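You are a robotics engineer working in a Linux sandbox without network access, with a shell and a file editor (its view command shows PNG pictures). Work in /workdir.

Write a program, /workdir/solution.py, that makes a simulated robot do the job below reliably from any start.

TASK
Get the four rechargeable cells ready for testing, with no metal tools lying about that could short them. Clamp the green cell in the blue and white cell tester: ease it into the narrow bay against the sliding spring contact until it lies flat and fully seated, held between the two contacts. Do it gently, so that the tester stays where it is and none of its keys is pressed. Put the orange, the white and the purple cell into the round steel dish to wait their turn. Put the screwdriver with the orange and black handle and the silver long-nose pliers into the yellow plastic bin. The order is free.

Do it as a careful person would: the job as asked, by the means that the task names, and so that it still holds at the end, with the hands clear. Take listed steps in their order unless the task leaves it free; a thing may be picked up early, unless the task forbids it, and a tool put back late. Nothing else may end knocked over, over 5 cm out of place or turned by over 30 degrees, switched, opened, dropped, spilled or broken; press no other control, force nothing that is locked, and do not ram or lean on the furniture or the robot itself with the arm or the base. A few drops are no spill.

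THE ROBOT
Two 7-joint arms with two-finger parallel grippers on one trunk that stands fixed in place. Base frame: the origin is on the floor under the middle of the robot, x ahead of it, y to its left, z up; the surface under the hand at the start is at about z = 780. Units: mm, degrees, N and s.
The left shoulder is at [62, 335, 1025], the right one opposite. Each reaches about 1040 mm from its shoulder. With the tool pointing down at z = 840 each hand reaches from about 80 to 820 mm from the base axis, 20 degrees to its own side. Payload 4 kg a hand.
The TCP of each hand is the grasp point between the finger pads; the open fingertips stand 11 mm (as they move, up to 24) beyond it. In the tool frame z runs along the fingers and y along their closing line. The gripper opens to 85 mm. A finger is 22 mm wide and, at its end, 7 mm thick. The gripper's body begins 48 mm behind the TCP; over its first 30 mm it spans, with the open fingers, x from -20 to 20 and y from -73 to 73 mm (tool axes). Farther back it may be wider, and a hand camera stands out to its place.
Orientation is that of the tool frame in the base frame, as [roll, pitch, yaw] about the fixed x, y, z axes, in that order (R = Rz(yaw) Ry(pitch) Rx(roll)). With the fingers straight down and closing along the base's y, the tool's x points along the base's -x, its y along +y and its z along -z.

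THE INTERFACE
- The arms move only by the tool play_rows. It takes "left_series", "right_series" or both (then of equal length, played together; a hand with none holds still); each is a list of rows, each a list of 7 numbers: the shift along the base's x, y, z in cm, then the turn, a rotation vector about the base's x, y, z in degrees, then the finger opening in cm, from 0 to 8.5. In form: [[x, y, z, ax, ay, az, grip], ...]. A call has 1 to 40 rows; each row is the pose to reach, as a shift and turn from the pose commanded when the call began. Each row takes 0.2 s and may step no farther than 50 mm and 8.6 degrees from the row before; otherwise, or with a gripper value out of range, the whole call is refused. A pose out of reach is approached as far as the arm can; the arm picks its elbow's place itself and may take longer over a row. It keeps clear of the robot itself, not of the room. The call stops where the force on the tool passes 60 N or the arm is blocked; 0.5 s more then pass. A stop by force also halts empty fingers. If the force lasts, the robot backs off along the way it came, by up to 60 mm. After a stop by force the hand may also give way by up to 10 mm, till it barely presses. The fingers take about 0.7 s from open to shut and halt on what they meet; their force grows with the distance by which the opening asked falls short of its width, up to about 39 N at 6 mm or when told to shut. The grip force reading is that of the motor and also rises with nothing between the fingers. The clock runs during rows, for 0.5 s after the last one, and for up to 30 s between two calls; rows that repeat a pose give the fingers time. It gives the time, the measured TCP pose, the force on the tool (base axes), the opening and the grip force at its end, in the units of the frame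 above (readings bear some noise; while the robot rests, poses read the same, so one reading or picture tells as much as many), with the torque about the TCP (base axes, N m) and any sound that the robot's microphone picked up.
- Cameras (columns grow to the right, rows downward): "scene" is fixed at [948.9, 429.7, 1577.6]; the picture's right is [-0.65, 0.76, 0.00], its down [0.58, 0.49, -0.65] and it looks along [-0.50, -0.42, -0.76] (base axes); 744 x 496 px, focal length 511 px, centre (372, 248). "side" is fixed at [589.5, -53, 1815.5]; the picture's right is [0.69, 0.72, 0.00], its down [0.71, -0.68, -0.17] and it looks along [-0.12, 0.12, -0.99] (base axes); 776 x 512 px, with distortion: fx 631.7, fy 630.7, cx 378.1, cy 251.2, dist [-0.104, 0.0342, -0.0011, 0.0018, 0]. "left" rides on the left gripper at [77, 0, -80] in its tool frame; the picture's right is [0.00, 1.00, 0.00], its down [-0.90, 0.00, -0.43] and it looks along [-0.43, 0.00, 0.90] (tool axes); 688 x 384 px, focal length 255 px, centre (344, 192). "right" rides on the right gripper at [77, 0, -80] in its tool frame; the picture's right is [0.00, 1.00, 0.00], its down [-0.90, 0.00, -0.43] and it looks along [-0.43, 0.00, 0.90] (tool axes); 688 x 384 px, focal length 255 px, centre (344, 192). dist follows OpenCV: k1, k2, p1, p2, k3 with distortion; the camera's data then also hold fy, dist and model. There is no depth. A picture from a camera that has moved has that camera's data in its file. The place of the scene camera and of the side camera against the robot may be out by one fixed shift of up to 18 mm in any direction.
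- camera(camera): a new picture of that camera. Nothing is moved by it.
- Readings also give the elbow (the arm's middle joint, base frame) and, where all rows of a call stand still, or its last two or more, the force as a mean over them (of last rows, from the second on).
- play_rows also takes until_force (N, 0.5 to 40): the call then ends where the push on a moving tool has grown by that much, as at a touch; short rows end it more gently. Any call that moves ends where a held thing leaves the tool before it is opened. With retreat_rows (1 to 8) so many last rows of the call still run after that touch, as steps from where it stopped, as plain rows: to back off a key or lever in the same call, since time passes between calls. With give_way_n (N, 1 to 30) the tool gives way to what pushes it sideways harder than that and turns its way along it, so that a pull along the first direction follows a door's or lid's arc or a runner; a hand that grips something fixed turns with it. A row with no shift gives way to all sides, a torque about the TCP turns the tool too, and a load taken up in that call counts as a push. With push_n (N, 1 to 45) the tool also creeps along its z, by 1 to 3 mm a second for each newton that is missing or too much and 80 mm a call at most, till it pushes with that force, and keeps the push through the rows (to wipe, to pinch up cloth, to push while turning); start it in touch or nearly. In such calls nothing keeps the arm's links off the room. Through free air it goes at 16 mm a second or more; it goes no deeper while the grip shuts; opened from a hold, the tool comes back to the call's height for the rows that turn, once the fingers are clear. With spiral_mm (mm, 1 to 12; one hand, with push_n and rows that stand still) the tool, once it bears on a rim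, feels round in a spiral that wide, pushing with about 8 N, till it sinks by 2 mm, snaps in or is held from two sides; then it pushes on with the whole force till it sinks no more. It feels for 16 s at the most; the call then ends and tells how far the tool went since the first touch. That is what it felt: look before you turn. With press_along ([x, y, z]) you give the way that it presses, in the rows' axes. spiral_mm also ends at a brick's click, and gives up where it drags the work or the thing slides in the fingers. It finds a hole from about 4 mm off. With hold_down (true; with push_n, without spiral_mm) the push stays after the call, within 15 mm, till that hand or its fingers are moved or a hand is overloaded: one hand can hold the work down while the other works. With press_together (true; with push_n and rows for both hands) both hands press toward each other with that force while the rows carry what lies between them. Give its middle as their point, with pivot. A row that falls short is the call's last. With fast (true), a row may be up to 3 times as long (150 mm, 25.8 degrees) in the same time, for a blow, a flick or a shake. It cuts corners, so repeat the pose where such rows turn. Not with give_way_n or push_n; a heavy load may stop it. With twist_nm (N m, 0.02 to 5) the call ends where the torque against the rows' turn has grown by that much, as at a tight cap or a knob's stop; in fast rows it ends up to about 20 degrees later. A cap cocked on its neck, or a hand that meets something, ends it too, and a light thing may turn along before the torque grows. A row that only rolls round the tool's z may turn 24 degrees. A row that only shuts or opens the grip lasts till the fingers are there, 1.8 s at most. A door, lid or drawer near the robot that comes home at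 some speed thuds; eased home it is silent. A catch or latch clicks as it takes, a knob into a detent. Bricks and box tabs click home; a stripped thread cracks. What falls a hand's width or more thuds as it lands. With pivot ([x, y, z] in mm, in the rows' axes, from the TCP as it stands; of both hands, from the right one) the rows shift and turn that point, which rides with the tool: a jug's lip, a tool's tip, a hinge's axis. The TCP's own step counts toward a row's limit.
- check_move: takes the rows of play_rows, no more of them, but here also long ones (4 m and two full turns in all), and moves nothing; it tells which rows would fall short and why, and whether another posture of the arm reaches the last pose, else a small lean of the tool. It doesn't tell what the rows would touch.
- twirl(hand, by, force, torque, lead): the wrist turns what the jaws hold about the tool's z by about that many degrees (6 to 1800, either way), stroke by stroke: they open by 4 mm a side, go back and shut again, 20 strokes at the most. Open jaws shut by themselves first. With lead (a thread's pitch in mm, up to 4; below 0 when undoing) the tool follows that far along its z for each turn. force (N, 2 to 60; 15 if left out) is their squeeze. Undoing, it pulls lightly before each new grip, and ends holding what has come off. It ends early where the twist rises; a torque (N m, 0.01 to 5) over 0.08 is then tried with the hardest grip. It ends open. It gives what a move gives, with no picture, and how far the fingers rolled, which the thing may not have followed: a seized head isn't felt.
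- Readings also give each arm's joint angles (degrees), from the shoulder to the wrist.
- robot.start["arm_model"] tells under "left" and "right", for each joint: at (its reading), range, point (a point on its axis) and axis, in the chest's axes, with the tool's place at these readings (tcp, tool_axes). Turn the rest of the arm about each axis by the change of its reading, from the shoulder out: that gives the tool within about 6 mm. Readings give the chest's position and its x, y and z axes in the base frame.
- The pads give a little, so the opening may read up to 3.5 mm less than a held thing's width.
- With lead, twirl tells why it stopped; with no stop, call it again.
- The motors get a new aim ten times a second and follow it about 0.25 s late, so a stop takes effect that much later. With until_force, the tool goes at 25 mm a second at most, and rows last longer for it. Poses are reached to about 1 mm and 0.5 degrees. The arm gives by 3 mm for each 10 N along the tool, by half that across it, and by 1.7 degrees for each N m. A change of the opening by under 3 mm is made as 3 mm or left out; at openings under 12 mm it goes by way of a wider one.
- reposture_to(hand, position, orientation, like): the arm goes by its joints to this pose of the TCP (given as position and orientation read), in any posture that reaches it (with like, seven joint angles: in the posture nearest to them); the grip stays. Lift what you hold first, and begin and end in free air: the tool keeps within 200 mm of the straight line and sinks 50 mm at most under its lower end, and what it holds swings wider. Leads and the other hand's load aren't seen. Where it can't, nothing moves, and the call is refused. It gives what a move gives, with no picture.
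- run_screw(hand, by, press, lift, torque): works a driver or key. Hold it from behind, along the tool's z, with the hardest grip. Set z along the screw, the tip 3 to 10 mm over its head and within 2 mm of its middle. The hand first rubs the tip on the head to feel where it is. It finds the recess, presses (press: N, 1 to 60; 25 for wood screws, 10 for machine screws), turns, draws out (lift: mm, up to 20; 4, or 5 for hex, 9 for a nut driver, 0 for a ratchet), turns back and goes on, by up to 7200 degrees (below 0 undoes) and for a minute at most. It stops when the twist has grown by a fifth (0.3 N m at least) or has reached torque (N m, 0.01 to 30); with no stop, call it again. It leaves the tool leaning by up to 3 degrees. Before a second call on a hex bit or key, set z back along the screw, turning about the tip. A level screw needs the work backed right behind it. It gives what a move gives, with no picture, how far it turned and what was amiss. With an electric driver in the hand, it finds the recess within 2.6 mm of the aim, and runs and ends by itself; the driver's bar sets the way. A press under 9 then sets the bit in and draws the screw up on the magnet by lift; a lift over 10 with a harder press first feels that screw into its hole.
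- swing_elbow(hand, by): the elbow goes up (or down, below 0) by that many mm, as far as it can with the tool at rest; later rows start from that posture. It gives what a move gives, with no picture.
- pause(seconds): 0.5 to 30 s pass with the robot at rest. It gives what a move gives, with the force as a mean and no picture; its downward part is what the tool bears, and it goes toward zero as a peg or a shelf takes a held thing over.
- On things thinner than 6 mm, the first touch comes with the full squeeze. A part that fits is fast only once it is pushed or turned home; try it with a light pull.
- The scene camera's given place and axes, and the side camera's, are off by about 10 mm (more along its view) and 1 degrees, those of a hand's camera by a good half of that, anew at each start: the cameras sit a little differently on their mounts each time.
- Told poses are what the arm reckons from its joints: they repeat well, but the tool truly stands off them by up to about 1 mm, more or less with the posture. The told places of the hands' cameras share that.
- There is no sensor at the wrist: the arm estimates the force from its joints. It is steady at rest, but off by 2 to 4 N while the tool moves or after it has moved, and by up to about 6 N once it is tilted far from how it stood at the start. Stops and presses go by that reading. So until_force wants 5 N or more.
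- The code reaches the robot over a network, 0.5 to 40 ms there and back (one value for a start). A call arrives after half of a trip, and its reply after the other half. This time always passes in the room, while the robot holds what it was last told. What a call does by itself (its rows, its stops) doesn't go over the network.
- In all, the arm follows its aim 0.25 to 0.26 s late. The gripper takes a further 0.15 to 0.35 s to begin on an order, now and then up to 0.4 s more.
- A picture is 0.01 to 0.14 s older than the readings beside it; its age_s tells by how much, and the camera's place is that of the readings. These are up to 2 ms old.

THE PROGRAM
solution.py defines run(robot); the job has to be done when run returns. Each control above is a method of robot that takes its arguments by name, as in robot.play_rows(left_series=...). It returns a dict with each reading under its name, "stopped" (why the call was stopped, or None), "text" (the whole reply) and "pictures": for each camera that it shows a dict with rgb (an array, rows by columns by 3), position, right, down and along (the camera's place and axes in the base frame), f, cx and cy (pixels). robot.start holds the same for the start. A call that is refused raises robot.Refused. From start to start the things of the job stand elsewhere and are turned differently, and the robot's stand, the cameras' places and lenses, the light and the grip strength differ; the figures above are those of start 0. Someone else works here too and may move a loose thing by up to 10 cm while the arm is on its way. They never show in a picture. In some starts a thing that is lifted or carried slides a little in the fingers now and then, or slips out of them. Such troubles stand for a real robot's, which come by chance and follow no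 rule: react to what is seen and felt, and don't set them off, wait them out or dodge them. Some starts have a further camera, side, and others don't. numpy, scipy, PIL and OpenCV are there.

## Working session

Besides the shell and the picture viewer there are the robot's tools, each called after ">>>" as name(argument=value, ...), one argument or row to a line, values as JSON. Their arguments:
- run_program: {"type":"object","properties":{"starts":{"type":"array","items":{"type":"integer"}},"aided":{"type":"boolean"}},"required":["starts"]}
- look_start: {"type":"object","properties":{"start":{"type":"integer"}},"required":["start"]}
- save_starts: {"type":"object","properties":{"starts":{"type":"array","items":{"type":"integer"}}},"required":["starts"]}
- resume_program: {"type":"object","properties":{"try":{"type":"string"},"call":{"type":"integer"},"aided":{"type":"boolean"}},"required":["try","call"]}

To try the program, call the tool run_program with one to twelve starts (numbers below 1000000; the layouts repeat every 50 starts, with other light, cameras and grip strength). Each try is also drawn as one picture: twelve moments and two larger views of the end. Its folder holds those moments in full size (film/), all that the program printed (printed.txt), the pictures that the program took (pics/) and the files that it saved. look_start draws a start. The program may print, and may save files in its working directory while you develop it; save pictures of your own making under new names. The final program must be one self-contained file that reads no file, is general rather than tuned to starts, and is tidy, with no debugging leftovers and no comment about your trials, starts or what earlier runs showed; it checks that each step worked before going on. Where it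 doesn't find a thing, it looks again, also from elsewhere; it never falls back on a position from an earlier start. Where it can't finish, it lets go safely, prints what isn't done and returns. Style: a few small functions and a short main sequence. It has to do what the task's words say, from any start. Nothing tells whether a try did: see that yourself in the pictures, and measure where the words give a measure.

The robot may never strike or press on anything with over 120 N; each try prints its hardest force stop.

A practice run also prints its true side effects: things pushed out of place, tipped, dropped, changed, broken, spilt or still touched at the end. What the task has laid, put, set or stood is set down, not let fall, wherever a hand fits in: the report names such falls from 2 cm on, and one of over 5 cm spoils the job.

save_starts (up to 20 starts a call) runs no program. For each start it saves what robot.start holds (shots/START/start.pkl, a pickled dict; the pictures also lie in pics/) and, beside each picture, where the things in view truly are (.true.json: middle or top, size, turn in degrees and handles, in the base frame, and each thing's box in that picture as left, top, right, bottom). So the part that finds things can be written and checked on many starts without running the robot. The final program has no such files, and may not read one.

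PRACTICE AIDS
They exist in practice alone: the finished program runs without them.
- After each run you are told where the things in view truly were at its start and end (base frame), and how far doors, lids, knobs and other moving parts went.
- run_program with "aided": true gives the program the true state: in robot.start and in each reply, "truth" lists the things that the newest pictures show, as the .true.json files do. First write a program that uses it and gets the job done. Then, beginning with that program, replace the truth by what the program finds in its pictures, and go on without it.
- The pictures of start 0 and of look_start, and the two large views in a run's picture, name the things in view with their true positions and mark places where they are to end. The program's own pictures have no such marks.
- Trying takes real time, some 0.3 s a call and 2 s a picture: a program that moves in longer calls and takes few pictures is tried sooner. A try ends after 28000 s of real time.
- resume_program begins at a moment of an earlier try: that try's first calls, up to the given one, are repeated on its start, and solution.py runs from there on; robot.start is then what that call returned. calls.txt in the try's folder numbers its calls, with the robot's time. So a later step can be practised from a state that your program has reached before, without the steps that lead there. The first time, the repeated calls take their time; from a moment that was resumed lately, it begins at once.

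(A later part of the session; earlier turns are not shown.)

```bash
cd /workdir; ls; wc -l src/*.py; cat src/a_head.py src/b_things.py
```

```text
dev
pics
runs
shots
solution.py
src
start0
view
  112 src/a_head.py
  133 src/b_things.py
  249 src/c_see.py
  131 src/d_arm.py
   76 src/e_plan.py
  264 src/f_job.py
  965 total
"""Clamp the green cell in the tester, lay the other cells in the dish and the tools in the bin.

Things are found in the hand cameras' pictures by fitting their outlines. Poses are 4 x 4
matrices in the base frame; lengths are in mm and angles in degrees.
"""
from collections import namedtuple
from dataclasses import dataclass
from itertools import cycle, product

import cv2
import numpy as np
from scipy.optimize import least_squares
from scipy.spatial.transform import Rotation

BENCH = 780.0      # height of the bench top
TRAVEL = 990.0     # at this height the hand and its load clear everything on the bench
REACH = 724.0      # greatest distance from shoulder to wrist
FOLDED = 310.0     # least such distance
HAND = 310.0       # from the wrist to the TCP
TOUCH = 9.0        # force in N that ends a guarded move
SPREAD = 16.0      # by this much the fingers open wider than what they grip
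PIXEL = 2.0        # mm to a pixel of a plan view
ATTEMPTS = 8
LOOKOUTS = {'left': [(390, 150), (720, 110)], 'right': [(370, -70), (630, -80)]}
GLANCES = [(400, -20), (380, 0), (300, 60), (330, -60)]    # the camera's height and turn over a lookout


class Trouble(Exception):
    """A step did not work."""


# ---------------------------------------------------------------- geometry

def frame(x=0.0, y=0.0, z=0.0, yaw=0.0, pitch=0.0, roll=0.0):
    """The pose with this shift and turn; a stack of poses if given arrays."""
    values = np.stack(np.broadcast_arrays(x, y, z, roll, pitch, yaw), -1).astype(float)
    pose = np.zeros(values.shape[:-1] + (4, 4))
    pose[..., :3, :3] = Rotation.from_euler('xyz', values[..., 3:], degrees=True).as_matrix()
    pose[..., :3, 3] = values[..., :3]
    pose[..., 3, 3] = 1
    return pose


DOWN = frame(pitch=180)
inverse = np.linalg.inv


def carry(pose, points):
    """Points of a pose's own frame in the frame outside it."""
    return np.asarray(points, float) @ np.swapaxes(pose[..., :3, :3], -1, -2) + pose[..., None, :3, 3]


def unit(vectors):
    return vectors / np.linalg.norm(vectors, axis=-1, keepdims=True)


def heading(pose):
    return np.degrees(np.arctan2(pose[..., 1, 0], pose[..., 0, 0]))


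def apart(a, b):
    """Distance between two poses, seen from above."""
    return np.hypot(a[..., 0, 3] - b[..., 0, 3], a[..., 1, 3] - b[..., 1, 3])


def grid(*axes):
    """All combinations of the values on the axes, as one array for each axis."""
    return np.array(list(product(*axes)), float).T


def beads(rods):
    """Balls (x, y, z, radius) strung along rods (start, end, radius)."""
    return np.vstack([np.linspace((*a, r), (*b, r), 2 + int(np.linalg.norm(np.subtract(a, b)) / r))
                      for a, b, r in rods])


def fingertip(gap):
    """How far the fingertips stand beyond the TCP."""
    return np.sqrt(57.5 ** 2 - (gap / 2 - 5.5) ** 2) - 33


def hand_balls(gap):
    """The gripper and its camera as balls in the tool frame."""
    y, z = gap / 2, fingertip(gap)
    crank = np.arccos((y - 5.5) / 57.5) - 0.99
    link = [(y + 8, z - 42), (y + 25.5, z - 51), (30.6 + 31.7 * np.cos(crank), 31.7 * np.sin(crank) - 84), (30, -84)]
    rods = [((x, y + 3.5, z - 3.5), (x, y + 3.5, z - 12), 3.5) for x in (-7.5, 0, 7.5)]
    rods += [((x, y + 6.5, z - 13), (x, y + 8, z - 42), 6.5) for x in (-5, 5)]
    rods += [((x, y + 8, z - 44), (x, 13, -78), 7) for x in (-13, 13)]
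    rods += [((x, *a), (x, *b), 6.8) for a, b in zip(link, link[1:]) for x in (-7, 7)]
    rods += [((0, 15, -85), (0, 15, -110), 24), ((0, 0, -140), (0, 0, -300), 40),
             ((82, 5, -100), (40, 5, -135), 18), ((-44, 5, -98), (-44, 5, -120), 15),
             ((60, 0, -165), (60, 25, -165), 24)]
    half = beads(rods)
    return np.vstack([half, half * [1, -1, 1, 1]])


def clearance(poses, balls, things):
    """For each pose, the room between its balls and the things, also on the way down to it."""
    points = carry(poses, balls[:, :3])
    room = np.full(len(poses), 99.0)
    for thing in things:
        for a, b, radius, top in thing.shape.walls:
            start, end = carry(thing.pose, [(*a, top), (*b, top)])
            along, offset = (end - start)[:2], points[..., :2] - start[:2]
            share = np.clip(offset @ along / (along @ along), 0, 1)
            beside = np.linalg.norm(offset - share[..., None] * along, axis=-1) - radius
            over = np.maximum(points[..., 2] - start[2], 0)
            distance = np.where(over > 0, np.hypot(np.maximum(beside, 0), over), beside)
            room = np.minimum(room, (distance - balls[:, 3]).min(-1))
    return room


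# ---------------------------------------------------------------- the things

Edge = namedtuple('Edge', 'points normals colour facing round weight')


@dataclass
class Shape:
    """A thing's build, in a frame that lies on its support with x along the thing."""
    edges: list              # what the cameras see of it
    walls: list              # what is in the hand's way: (start, end, radius, height)
    axis: float              # height of its middle line, or of a container's rim
    least: float             # the least match that counts as finding it
    body: np.ndarray = None  # balls that stand for it while it is carried
    grips: list = None       # where to grip it: (x, y, yaw, width)
    bite: float = 0          # how far the fingertips go past its middle line
    round: bool = False
    floor: float = 0         # height of a container's floor
    room: tuple = None       # half length and breadth of that floor
    curb: float = 0          # height of the side walls of a bay too narrow for the fingers


def edge(corners, height, colour, facing=0, round=False):
    """A line with the colour on its left.

    With facing 1 it shows only from its right side, with -1 only from its left. A round edge is
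    the flank of a body turned about the x axis.
    """
    corners = np.column_stack([corners, np.broadcast_to(height, len(corners))])
    run = np.r_[0, np.cumsum(np.linalg.norm(np.diff(corners, axis=0), axis=1))]
    stations = np.linspace(0, run[-1], int(np.clip(run[-1] / 4, 4, 40)) + 1)
    line = np.column_stack([np.interp(stations, run, column) for column in corners.T])
    normals = np.cross(np.diff(line, axis=0), (0, 0, 1))
    return Edge((line[1:] + line[:-1]) / 2, unit(normals), colour, facing, round, 0.5 if facing else 1)


def both_sides(corners, *rest, **more):
    """An edge and its mirror image across the x axis."""
    return [edge(corners, *rest, **more), edge([(x, -y) for x, y in corners[::-1]], *rest, **more)]


def ring(radius, start=0, end=360):
    angles = np.radians(np.linspace(start, end, 17))
    return radius * np.column_stack([np.cos(angles), np.sin(angles)])


def cell_shape(colour):
    """An end that faces the camera shows the top of its metal contact, the other that of the sleeve."""
    edges = both_sides([(22, 7), (-22, 7)], 7, colour, round=True)
    for side, (arc, facing) in product((1, -1), [(ring(4.2, 65, 115), 1), (ring(6, 45, 135), -1)]):
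        edges.append(edge([(24.4 * side, -y * side) for y in arc[:, 0]], 7 + arc[:, 1], colour, facing))
    return Shape(edges, [((-20, 0), (20, 0), 7, 14)], 7, 0.72, beads([((-19, 0, 7), (19, 0, 7), 7)]),
                 grips=[(0, 0, 0, 14)], bite=4, round=True)


def screwdriver_shape():
    edges = both_sides([(28, 13.4), (8, 16.4), (-26, 15.4)], 15, 'dark', round=True)
    edges += both_sides([(55, 12.4), (37, 12.4)], 15, 'orange', round=True)
    edges += both_sides([(150, 2.6), (66, 2.6)], 15, 'steel', round=True)
    edges += [edge([(33.5, 8), (33.5, -8)], 26, 'orange'), edge([(-29, -9), (-29, 9)], 28, 'orange'),
              edge([(-45, 7), (-46, 0), (-45, -7)], 21, 'orange')]
    rods = [(-31, 20, 16), (30, 47, 13), (62, 155, 3.5)]
    return Shape(edges, [((a, 0), (b, 0), r, 15 + r) for a, b, r in rods], 15, 0.64,
                 beads([((a, 0, 15), (b, 0, 15), r) for a, b, r in rods]),
                 grips=[(0, 0, 0, 32), (10, 0, 0, 32)], bite=10, round=True)


def pliers_shape(opening):
    """The frame lies under the pivot, with x toward the nose."""
    def swung(points):
        return carry(frame(yaw=-opening / 2), [(x, y, 0) for x, y in points])[:, :2].tolist()

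    jaw = [(x, -y) for x, y in swung([(44, -1), (13, -6.8), (1, -8.3), (-8, -9)])]
    outer = swung([(-15, 9.5), (-27, 12.8), (-41, 19), (-51, 24), (-64, 28.7), (-77, 31), (-92, 30), (-106, 26)])
    inner = swung([(-105, 22.5), (-92, 25.5), (-78, 26), (-65, 22.7), (-48, 15), (-31, 6.8)])
    edges = [edge for line in (jaw, outer, inner) for edge in both_sides(line, 3.5, 'steel')]
    spine = [(42, 0), (0, 0), (-20, 0)] + swung([(-50, 19), (-77, 28), (-106, 24)])
    walls = [((a[0], a[1] * side), (b[0], b[1] * side), radius, 7)
             for a, b, radius in zip(spine, spine[1:], (4, 9, 6, 4, 3)) for side in (1, -1)]
    handle = zip(swung([(-57, 22.6), (-76, 28)]), (22, 8))
    grips = [(x, y * side, -side * (slope + opening / 2), 7) for (x, y), slope in handle for side in (1, -1)]
    return Shape(edges, walls, 3.5, 0.6, beads([((*a, 3.5), (*b, 3.5), r) for a, b, r, _ in walls]),
                 grips=[(-3, 0, 0, 17)] + grips, bite=4.2)


def bin_shape():
    """The low front is at -x."""
    rim = [[(110, 75), (-110, 75)], [(-117, 73.5), (-117, 69.5)], [(117.4, 0), (117.4, 68)]]
    foot = [[(105, 71.7), (-105, 71.7)], [(114.3, 0), (114.3, 65)], [(-114.3, 65), (-114.3, 0)]]
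    edges = [edge for line in rim for edge in both_sides(line, 124.5, 'yellow', facing=-1)]
    edges += [edge for line in foot for edge in both_sides(line, 2.3, 'yellow', facing=1)]
    edges += both_sides([(-116.3, 55), (-116.3, 0)], 69, 'yellow', facing=-1)
    walls = [((-116, 73.5 * side), (116, 73.5 * side), 1.5, 125) for side in (1, -1)]
    walls += [((-114, 72 * side), (-114, 64 * side), 3, 125) for side in (1, -1)]
    walls += [((111.5, -70), (111.5, 70), 6, 125), ((-114, -70), (-114, 70), 3, 70)]
    return Shape(edges, walls, 125, 0.75, floor=3.5, room=(112, 70))


def dish_shape():
    edges = [edge(ring(73.5, start, start + 90), 42, 'rim') for start in range(0, 360, 90)]
    rim = ring(71)
    return Shape(edges, [(a, b, 4, 42) for a, b in zip(rim, rim[1:])], 42, 0.54,
                 round=True, floor=14, room=(60, 60))


def tester_shape():
    """The frame lies under the middle of the bay, with x from the spring to the fixed contact."""
    face = [[(104, 22.5), (-22, 22.5)], [(-22, -44.4), (104, -44.4)],
            [(114.4, -32), (114.4, 12)], [(-34.8, -15), (-34.8, -33)]]
    screen = [[(70.8, -33), (70.8, 17)], [(73, 19.1), (102, 19.1)],
              [(104.3, 17), (104.3, -33)], [(102, -35.3), (73, -35.3)]]
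    edges = [edge(line, 18.5, 'pale') for line in face + screen]
    for height, facing in ((18.5, -1), (23, 1)):
        edges += both_sides([(-22, 12.4), (24, 12.4)], height, 'pale', facing)
    return Shape(edges, [((-26, y), (109, y), 12, 25) for y in (-35, -10, 15.5)], 18, 0.72,
                 floor=18, room=(30, 12), curb=23)


class Thing:
    def __init__(self, name, *shapes, home=None):
        self.name, self.shapes, self.home = name, shapes, home
        self.shape, self.pose, self.done = shapes[0], None, False
        self.clamps = self.shape.curb > 0
        self.origin = None    # where it was last taken from the bench
        self.tried = []       # tool poses at which it was to be taken or set down

    def middle(self):
        return carry(self.pose, np.vstack([line.points for line in self.shape.edges])).mean(0)

    def encloses(self, pose):
        place = (inverse(self.pose) @ pose)[:2, 3] / self.shape.room
        return np.linalg.norm(place, 2 if self.shape.round else np.inf) < 1
```

```bash
cd /workdir; cat src/c_see.py
```

```text
# ---------------------------------------------------------------- seeing

def background(image, size):
    """The median round each pixel, for values from 0 to 255."""
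    return cv2.medianBlur(np.clip(image, 0, 255).astype(np.uint8), size).astype(np.float32)


def colour_maps(rgb):
    """For each colour two pictures: one that steps down by 1 or more at its edges, one that is 1 on it."""
    image = cv2.GaussianBlur(rgb.astype(np.float32), (0, 0), 0.6)
    r, g, b = cv2.split(image)
    grey = (r + g + b) / 3 + 15
    light = np.log(grey)
    vivid = np.ptp(image, axis=2) / (image.max(2) + 20)
    warmth = 100 + 100 * cv2.GaussianBlur(((r + g) / 2 - b) / grey, (0, 0), 0.8)
    tint = abs(warmth - background(warmth, 61)) / 100
    contrast = abs(light - np.log(background(grey, 31)))
    hues = {'green': (g - np.maximum(r, b)) / 18, 'purple': ((r + b) / 2 - g - 0.2 * abs(b - r)) / 16,
            'orange': (r - g - 0.3 * abs(g - b)) / 18, 'yellow': (np.minimum(r, g) - b) / 25}
    maps = {name: (hue, 2 * hue - 0.5) for name, hue in hues.items()}
    bright, plain = (grey - 70) / 30, (0.55 - vivid) / 0.2
    maps.update(pale=(r / 35, bright), dark=(-light / 0.25, (170 - grey) / 30),
                white=((light + 3 * tint) / 0.15, np.minimum(bright, (0.35 - vivid) / 0.1)),
                steel=((contrast + 16 * tint) / 0.4, np.minimum(plain, bright + 1)),
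                rim=(light / 0.15, np.minimum(plain, bright + 1)))
    return {name: (steps, np.clip(cover, 0, 1)) for name, (steps, cover) in maps.items()}


def sample(image, pixels):
    """The image's values at a table of (column, row) places."""
    places = (pixels - 0.5).astype(np.float32)
    return cv2.remap(image, places, None, cv2.INTER_LINEAR, borderMode=cv2.BORDER_REPLICATE)


class View:
    """A picture from a hand camera, with a mask of what the hand and its load leave free."""

    def __init__(self, picture, arm):
        self.arm, self.tool = arm, arm.pose
        self.focal, self.centre = picture['f'], np.array([picture['cx'], picture['cy']])
        self.maps = colour_maps(picture['rgb'])
        self.free = np.zeros(picture['rgb'].shape[:2], np.uint8)
        self.free[4:-4, 4:-4] = 1
        self.hide(inverse(arm.mount), hand_balls(arm.gap))

    def local(self, pose):
        """A pose as the camera sees it."""
        return inverse(self.tool @ self.arm.mount) @ pose

    def eye(self):
        return (self.tool @ self.arm.mount)[:3, 3]

    def pixels(self, points):
        return points[..., :2] / np.maximum(points[..., 2:], 1) * self.focal + self.centre

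    def hide(self, pose, balls):
        centres = carry(pose, balls[:, :3])
        for pixel, depth, radius in zip(self.pixels(centres), centres[:, 2], balls[:, 3]):
            if depth > 40:
                cv2.circle(self.free, pixel.astype(int).tolist(), int(radius * self.focal / depth) + 2, 0, -1)

    def shows(self, pixels):
        column, row = np.clip(pixels, 0, np.subtract(self.free.shape[::-1], 1)).astype(int).T
        return self.free[row, column].T > 0


Trace = namedtuple('Trace', 'points across pixels weights match share')


def trace(view, line, pose, span):
    """Where an edge truly runs in a picture, within span mm of where the pose puts it."""
    eye = inverse(pose)[:3, 3]
    points = line.points
    due = line.facing * ((eye - points) * line.normals).sum(1) >= 0
    if line.round:
        centres = points * (1, 0, 1)
        points = centres + points[:, 1:2] * unit(np.cross((1, 0, 0), centres - eye))
    local = carry(pose, points)
    pixels = view.pixels(local)
    along = unit(view.pixels(carry(pose, points + np.cross((0, 0, 1), line.normals))) - pixels)
    keep = due & view.shows(pixels)
    if keep.sum() < 3:
        return None
    points, pixels, along = points[keep], pixels[keep], along[keep]
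    across = along[:, ::-1] * (-1, 1)
    scale = view.focal / np.median(local[keep, 2])
    width = max(span * scale, 1.5)
    offsets = np.arange(-np.ceil(width) - 2, np.ceil(width) + 2.1, 0.5)
    rays = pixels[:, None] + offsets[:, None] * across[:, None]
    steps, cover = view.maps[line.colour]
    strips = [sample(steps, rays + k * along[:, None]) for k in (-1, 0, 1)]
    profile = sum(strips) / 3
    step, offsets = profile[:, :-6] - profile[:, 6:], offsets[3:-3]
    askew = 1.5 * (strips[0] - strips[2])[:, 3:-3] / np.maximum(abs(step), 0.5)
    step = abs(step) if line.colour == 'rim' else step
    worth = sample(cover, rays[:, :-6]) * np.exp(-askew ** 2)
    best = 1 + (step * worth * np.exp(-0.5 * (offsets / width) ** 2))[:, 1:-1].argmax(1)
    rows = np.arange(len(step))
    before, peak, after = (step[rows, best + k] for k in (-1, 0, 1))
    shift = offsets[best] + np.clip((after - before) / np.maximum(2 * peak - before - after, 1e-3) / 4, -2, 2)
    weights = np.clip(peak, 0, 1) * worth[rows, best]
    match = np.mean(weights * np.exp(-0.5 * (shift / (0.8 + scale)) ** 2))
    return Trace(points, across, pixels + shift[:, None] * across, weights, match, keep.mean())


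def fit(views, shape, model, slack, spans, need=0.6):
    """Fit an outline to pictures; give the values found and how well it matches (0 to 1).

    model(values, view) is the thing's pose as that camera sees it, and slack is how far each value
    may be expected to lie from zero. One more value takes up the swelling of blurred edges. A full
    match needs the given share of the outline in view.
    """
    def traces(view, span):
        found = (trace(view, line, model(values[:-1], view), span) for line in shape.edges)
        return [each for each in found if each]

    def misfit(values, tolerance):
        parts = [values[:-1] / slack / 2]
        for view, (points, across, pixels, weights) in targets:
            seen = view.pixels(carry(model(values[:-1], view), points))
            off = ((seen - pixels) * across).sum(1) + values[-1]
            parts += [weights * np.sign(off) * tolerance * np.sqrt(np.log1p((off / tolerance) ** 2)),
                      weights * values[-1] / 3]
        return np.concatenate(parts)

    values = np.zeros(len(slack) + 1)
    for span in spans:
        targets = [(view, [np.concatenate(column) for column in list(zip(*found))[:4]])
                   for view in views for found in [traces(view, span)] if found]
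        values = least_squares(misfit, values, args=[0.3 + span / 5], max_nfev=8).x
    found = [each for view in views for each in traces(view, 2)]
    expected = len(views) * sum(line.weight for line in shape.edges)
    shares = sum(each.share for each in found)
    return values[:-1], sum(each.match * each.share for each in found) / max(shares, need * expected)


def slopes(view, plan, colour, height, facing):
    """How a colour falls off along x and y at a grid of places, where such an edge can show."""
    pixels = view.pixels(carry(view.local(frame(z=height)), plan))
    steps, cover = view.maps[colour]
    steps = np.minimum(steps, 2) if colour == 'yellow' else steps
    flat = cv2.GaussianBlur(sample(cv2.GaussianBlur(steps, (0, 0), 0.7), pixels), (0, 0), 0.7)
    slope = -(cv2.Sobel(flat, -1, 1, 0) + 1j * cv2.Sobel(flat, -1, 0, 1)) / 4
    toward = (view.eye() - plan) @ (1, -1j, 0)
    slope *= view.shows(pixels) & (facing * (slope * toward).real >= 0)
    slope = (slope / np.hypot(abs(slope), 0.5)) ** (2 if colour == 'rim' else 1)
    slope *= cv2.blur(sample(cv2.dilate(cover, None), pixels), (3, 3))
    return slope.real.astype(np.float32), slope.imag.astype(np.float32)


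def candidates(view, shape, centre, radius, count=4):
    """The likeliest poses of an outline round a place on its support, from plan views of a picture."""
    points = np.vstack([line.points for line in shape.edges])
    middle = (points.min(0) + points.max(0)) / 2 * (1, 1, 0)
    extent = np.linalg.norm((points - middle)[:, :2], axis=1).max()
    half, margin = int(radius / PIXEL), int(extent / PIXEL) + 2
    ticks = np.arange(-half - margin, half + margin) * PIXEL
    plan = centre + np.stack(np.broadcast_arrays(ticks, ticks[:, None], 0), -1)
    layers = [(line.colour, round(line.points[:, 2].mean()), line.facing) for line in shape.edges]
    fields = {layer: slopes(view, plan, *layer) for layer in set(layers)}

    best, best_yaw = np.zeros((2, 2 * half, 2 * half), np.float32)
    for yaw in np.arange(0, 360, min(np.degrees(5 / extent), 10)):
        score, turn = np.zeros_like(best), frame(yaw=yaw)
        for line, layer in zip(shape.edges, layers):
            stride = 1 + len(line.points) // 9
            places = np.rint(carry(turn, line.points[::stride] - middle)[:, :2] / PIXEL).astype(int) + margin
            normals = (carry(turn, line.normals[::stride]) @ (1, 1j, 0)) ** (2 if line.colour == 'rim' else 1)
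            for (column, row), normal in zip(places, normals * line.weight / len(places)):
                for field, part in zip(fields[layer], (normal.real, normal.imag)):
                    cv2.scaleAdd(field[row:row + 2 * half, column:column + 2 * half], part, score, score)
        best_yaw[score > best] = yaw
        best = np.maximum(best, score)

    best /= sum(line.weight for line in shape.edges)
    peaks = np.argwhere((best == cv2.dilate(best, np.ones((9, 9)))) & (best > 0.15))
    peaks = sorted(map(tuple, peaks), key=lambda peak: -best[peak])[:count]
    return [frame(*plan[row + margin, column + margin], best_yaw[row, column]) @ frame(*-middle)
            for row, column in peaks]


Sighting = namedtuple('Sighting', 'match pose shape')


def refine(view, shape, pose, need=0.6):
    """The sighting near a pose; an uncalibrated camera may misjudge its height."""
    slack = (10, 10, 0.1 if view.arm.calibrated else 8, 10)
    values, match = fit([view], shape, lambda values, view: view.local(pose @ frame(*values)),
                        slack, (7, 4, 2), need)
    return Sighting(match, pose @ frame(values[0], values[1], 0, values[3]), shape)


def search(view, thing, things):
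    """Sightings of a thing on the bench or in a container, but not behind or within another thing."""
    eye = view.eye()
    centre, radius = (eye, 300) if thing.pose is None else (thing.pose[:3, 3], 140)
    others = [other for other in things if other is not thing and other.pose is not None]
    for shape in thing.shapes:
        for pose in candidates(view, shape, np.array([*centre[:2], BENCH]), radius):
            ray = eye - carry(pose, [(0, 0, shape.axis)])[0]
            container = None
            for other in others:
                raised = frame(*ray * other.shape.floor / ray[2]) @ pose
                if thing.home and other.shape.room and other.encloses(raised):
                    pose, container = raised, other
            start = carry(pose, [(0, 0, shape.axis)])[0]
            sight = beads([(start, (start + eye) / 2, 2)])
            if clearance(frame()[None], sight, [other for other in others if other is not container]) > -4:
                yield refine(view, shape, pose)


def spot(thing, views, things):
    """Find a thing in these pictures and note its pose; give the match, or 0 if it does not show.

    Where it was before, a poorer match will do, as it may be partly hidden.
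    """
    least, sightings = thing.shape.least, []
    if thing.pose is not None:
        sightings = [each for view in views for each in [refine(view, thing.shape, thing.pose, 0.3)]
                     if each.match > least * (0.7 if apart(each.pose, thing.pose) < 5 else 1)]
    if all(each.match < least + 0.12 for each in sightings):
        sightings += [each for view in views for each in search(view, thing, things) if each.match > least]
    if not sightings:
        return 0
    match, thing.pose, thing.shape = max(sightings, key=lambda each: each.match)
    return match


def gauge(view, shape, tool):
    """The tool's pose in the frame of its load, which may slide and tilt between the pads."""
    def slid(values):
        return tool @ frame(values[0], 0, values[1], pitch=values[2])

    values, match = fit([view], shape, lambda values, view: inverse(slid(values) @ view.arm.mount),
                        (3, 1, 2), (10, 5, 2, 1))
    return slid(values) if match > 0.72 else tool


def fit_mount(arm, thing, views):
    """Find how the camera sits on the hand, from views of one thing from several sides."""
    def model(values, view):
        return inverse(view.tool @ arm.mount @ frame(*values[3:])) @ thing.pose @ frame(*values[:2], 0, values[2])

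    values, match = fit(views, thing.shape, model, (10, 10, 5, 6, 6, 6, 0.7, 0.7, 0.7), (14, 8, 4, 2, 1))
    if match > thing.shape.least:
        arm.mount, arm.calibrated = arm.mount @ frame(*values[3:]), True
        thing.pose = thing.pose @ frame(*values[:2], 0, values[2])
    return match
```

```bash
cd /workdir; cat src/d_arm.py src/e_plan.py
```

```text
# ---------------------------------------------------------------- the arms

class Arm:
    def __init__(self, robot, side):
        self.robot, self.side = robot, side
        self.sign = 1 if side == 'left' else -1
        self.shoulder = frame(62, 335 * self.sign, 1025)
        self.mount = frame(77, 0, -80, yaw=90, roll=-25.4)
        self.other, self.parked, self.calibrated = None, False, False
        self.load = self.grasp = None
        self.glances = cycle(GLANCES)
        self.read(robot.start)
        self.aim, self.grip = self.pose, 85.0

    def read(self, reply):
        self.pose = frame(*reply[self.side + '_position'], *reply[self.side + '_orientation'][::-1])
        self.gap = reply[self.side + '_finger_gap']

    def follow(self, reply, goal):
        """Take in the reply to a move; tell whether the hand got to its goal."""
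        self.read(reply)
        arrived = not reply['stopped'] and 'out of reach' not in reply['text']
        self.aim = goal if arrived else self.pose
        return arrived

    def wrist(self, pose):
        """The wrist's place as seen from the shoulder."""
        return pose[..., :3, 3] - HAND * pose[..., :3, 2] - self.shoulder[:3, 3]

    def posture(self, pose):
        """Shoulder and wrist angles of the elbow-up posture for a pose."""
        wrist = self.wrist(pose)
        bearing = np.degrees(np.arctan2(wrist[..., 1], wrist[..., 0]))
        return -self.sign * bearing, self.sign * (bearing - heading(pose @ DOWN)) % 360 - 180

    def strain(self, poses):
        """A cost for poses that are out of reach or twist the wrist near its end."""
        stretch = np.linalg.norm(self.wrist(poses), axis=-1)
        twist = abs(self.posture(poses)[1])
        return 100 * ((stretch > REACH) | (stretch < FOLDED)) + np.maximum(twist - 120, 0) / 15

    def above(self, pose, rise=None):
        """The pose raised, by default to the travel height, and drawn in to stay in reach."""
        raised = frame(z=max(TRAVEL - pose[2, 3], 0) if rise is None else rise) @ pose
        wrist = self.wrist(raised)
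        share = np.sqrt(REACH ** 2 - wrist[2] ** 2) / np.hypot(*wrist[:2])
        return frame(*wrist[:2] * min(share - 1, 0)) @ raised

    def move(self, goal, grip=None, step=40.0, settle=0, **guard):
        """Go straight to a pose; tell whether the hand got there."""
        self.grip = self.grip if grip is None else min(grip, 85.0)
        shift = goal[:3, 3] - self.aim[:3, 3]
        turn = Rotation.from_matrix(goal[:3, :3] @ self.aim[:3, :3].T).as_rotvec(degrees=True)
        count = min(1 + int(max(np.linalg.norm(shift) / step, np.linalg.norm(turn) / 7)), 36)
        shares = [k / count for k in range(1, count + 1)] + [1] * settle
        rows = [np.r_[shift * s / 10, turn * s, self.grip / 10].tolist() for s in shares]
        return self.follow(self.robot.play_rows(**{self.side + '_series': rows}, **guard), goal)

    def set_grip(self, grip):
        self.move(self.aim, grip, settle=3)

    def lower(self, goal):
        """Go down gently, stopping at a touch; tell how far the hand is from the goal."""
        self.move(goal, step=10, until_force=TOUCH)
        return np.linalg.norm(self.pose[:3, 3] - goal[:3, 3])

    def rise(self):
        if self.aim[2, 3] < TRAVEL - 100:
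            self.move(self.above(self.aim, 30), step=15)
        if self.aim[2, 3] < TRAVEL - 10:
            self.move(self.above(self.aim))

    def swing(self, goal):
        """Rise, then go through free air to a pose, in the elbow-up posture."""
        self.rise()
        shoulder, wrist = self.posture(goal)
        try:
            reply = self.robot.reposture_to(
                hand=self.side, position=goal[:3, 3].tolist(),
                orientation=Rotation.from_matrix(goal[:3, :3]).as_euler('xyz', degrees=True).tolist(),
                like=[float(shoulder), 30, 0, 80, 0, 70, float(np.clip(wrist, -155, 155))])
            arrived = self.follow(reply, goal)
        except self.robot.Refused:
            arrived = self.move(goal)
        if not arrived:
            raise Trouble('the arm did not get there')

    def park(self):
        if not self.parked:
            self.swing(frame(250, 450 * self.sign, 1150, yaw=180 + 30 * self.sign) @ DOWN)
            self.parked = True

    def travel(self, goal):
        self.other.park()
        self.parked = False
        self.swing(self.above(goal))
        if goal[2, 3] < TRAVEL - 5:
            self.lower(goal)

    def look(self):
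        """A view from where the hand is, which also shows how a load sits in the fingers."""
        view = View(self.robot.camera(camera=self.side)['pictures'][self.side], self)
        if self.load:
            self.grasp = self.grasp._replace(tool=gauge(view, self.load.shape, self.grasp.tool))
            view.hide(inverse(self.grasp.tool @ self.mount), self.load.shape.body)
        return view

    def overlook(self, x, y, height, turn=0):
        """A view from straight above a place on the bench."""
        outward = np.degrees(np.arctan2(y - self.shoulder[1, 3], x - self.shoulder[0, 3]))
        tool = frame(yaw=outward + 180 + turn, pitch=15) @ DOWN
        camera = (tool @ self.mount)[:3, 3]
        self.travel(self.above(frame(*[x, y, BENCH + height] - camera) @ tool, 0))
        return self.look()

    def scan(self):
        """Views over this arm's side of the bench, from other angles each time."""
        height, turn = next(self.glances)
        return [self.overlook(x, y, height, turn) for x, y in LOOKOUTS[self.side]]

    def release(self):
        self.set_grip(self.grasp.width + SPREAD / 2)
        self.load = None

    def check_hold(self):
        if self.gap < self.grasp.width - 3:
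            self.set_grip(0)
        if self.gap < 1.5:
            self.release()
            raise Trouble('it has slipped from the fingers')

# ---------------------------------------------------------------- planning

Grasp = namedtuple('Grasp', 'merit tool width')    # tool: the tool's pose in the thing's frame
Placing = namedtuple('Placing', 'merit thing tool')    # poses in the frame of the thing's home


def lowest(poses, gaps):
    """Height of the hand's lowest point as the fingers go through these gaps."""
    balls = np.vstack([hand_balls(gap) for gap in gaps])
    return (carry(poses, balls[:, :3])[..., 2] - balls[:, 3]).min(-1)


def lean(tool):
    """How far a grip leans round the axis of a round thing."""
    return np.degrees(np.arcsin(tool[2, 1])) * np.sign(tool[1, 1])


def neighbours(thing, things, around, radius):
    return [other for other in things
            if other is not thing and other.pose is not None and apart(other.pose, around) < radius]


def repeats(tools, thing):
    """How often a tool pose like each of these has been tried with a thing."""
    return sum((apart(tools, tried) < 15) & (abs(tools - tried)[:, :3, :3].max((1, 2)) < 0.15) for tried in thing.tried)


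def plan_grasp(arm, thing, things):
    """The best grip: deep, upright, in reach, clear of the other things and unlike those that failed."""
    shape, options = thing.shape, []
    around = neighbours(thing, things, thing.pose, 400)
    floor = thing.pose[2, 3] + min(1.2, shape.axis - shape.bite)
    for other in around:
        if other.clamps and other.encloses(thing.pose):
            around, floor = [each for each in around if each is not other], BENCH + other.shape.curb + 0.5
    leans = np.array([0, 3, 5, 7, 9, 12, 15, 20, 25, 32, 40])
    leans = np.union1d(leans, -leans)
    flip, pitch, roll = grid((0, 180), leans, leans[abs(leans) < 30])
    for x, y, yaw, width in shape.grips:
        tools = thing.pose @ frame(x, y, shape.axis, yaw + flip, pitch, roll) @ DOWN
        tools = tools @ frame(z=shape.bite - fingertip(width))
        lost = np.maximum(floor - lowest(tools, (width, width + SPREAD)), 0) / -tools[:, 2, 2]
        tools = tools @ frame(z=-lost)
        room = clearance(tools, hand_balls(width + SPREAD), around)
        merit = (np.minimum(room, 8) + 2 * np.minimum(room - 2, 0) - 10 * (lost / shape.bite) ** 2
                 - abs(pitch) / 12 - abs(roll) * (0.1 if shape.round else width / 30) - np.hypot(x, y) / 20
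                 - arm.strain(tools) - 2 * repeats(tools, thing))
        options.append(Grasp(merit.max(), inverse(thing.pose) @ tools[merit.argmax()], width))
    return max(options, key=lambda grasp: grasp.merit)


def plan_placing(arm, thing, grasp, things):
    """The best place in the thing's home: clear of the walls, and beside what lies there."""
    shape, home = thing.shape, thing.home
    contents = [other for other in neighbours(thing, things, home.pose, 115) if other.home is home]
    length, breadth = np.multiply(home.shape.room, 0.7)
    x, y, yaw = grid(np.linspace(-length, length, 21), np.linspace(-breadth, breadth, 17), range(0, 360, 10))
    places = home.pose @ frame(x, y, home.shape.floor, yaw)
    places = places[clearance(places, shape.body[::2], [home]) > 5]
    places = places[::1 + len(places) // 700]
    outward = apart(places @ frame(*shape.body[:, :3].mean(0)), home.pose)
    worth = np.minimum(clearance(places, shape.body, contents), 8) / 4 + outward / 30

    index, roll = grid(range(len(places)), np.arange(-18, 19, 6) - lean(grasp.tool) if shape.round else [0])
    places, worth = places[index.astype(int)], worth[index.astype(int)]
    tools = places @ frame(z=shape.axis, roll=roll) @ frame(z=-shape.axis) @ grasp.tool
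    gap = grasp.width + SPREAD / 2
    hand = hand_balls(gap)
    room = np.minimum(clearance(tools, hand, [home]), clearance(places, shape.body, [home]))
    drop = np.maximum(places[:, 2, 3] + 0.5 - lowest(tools, (grasp.width, gap)), 0)
    merit = (np.minimum(room, 8) + np.minimum(clearance(tools, hand, contents), 8) / 4 + worth
             - drop - 3 * abs(tools[:, 2, 1]) - arm.strain(tools) - 2 * repeats(tools, thing))
    best = merit.argmax()
    return Placing(merit[best], *inverse(home.pose) @ [places[best], frame(z=drop[best] + 0.5) @ tools[best]])
```

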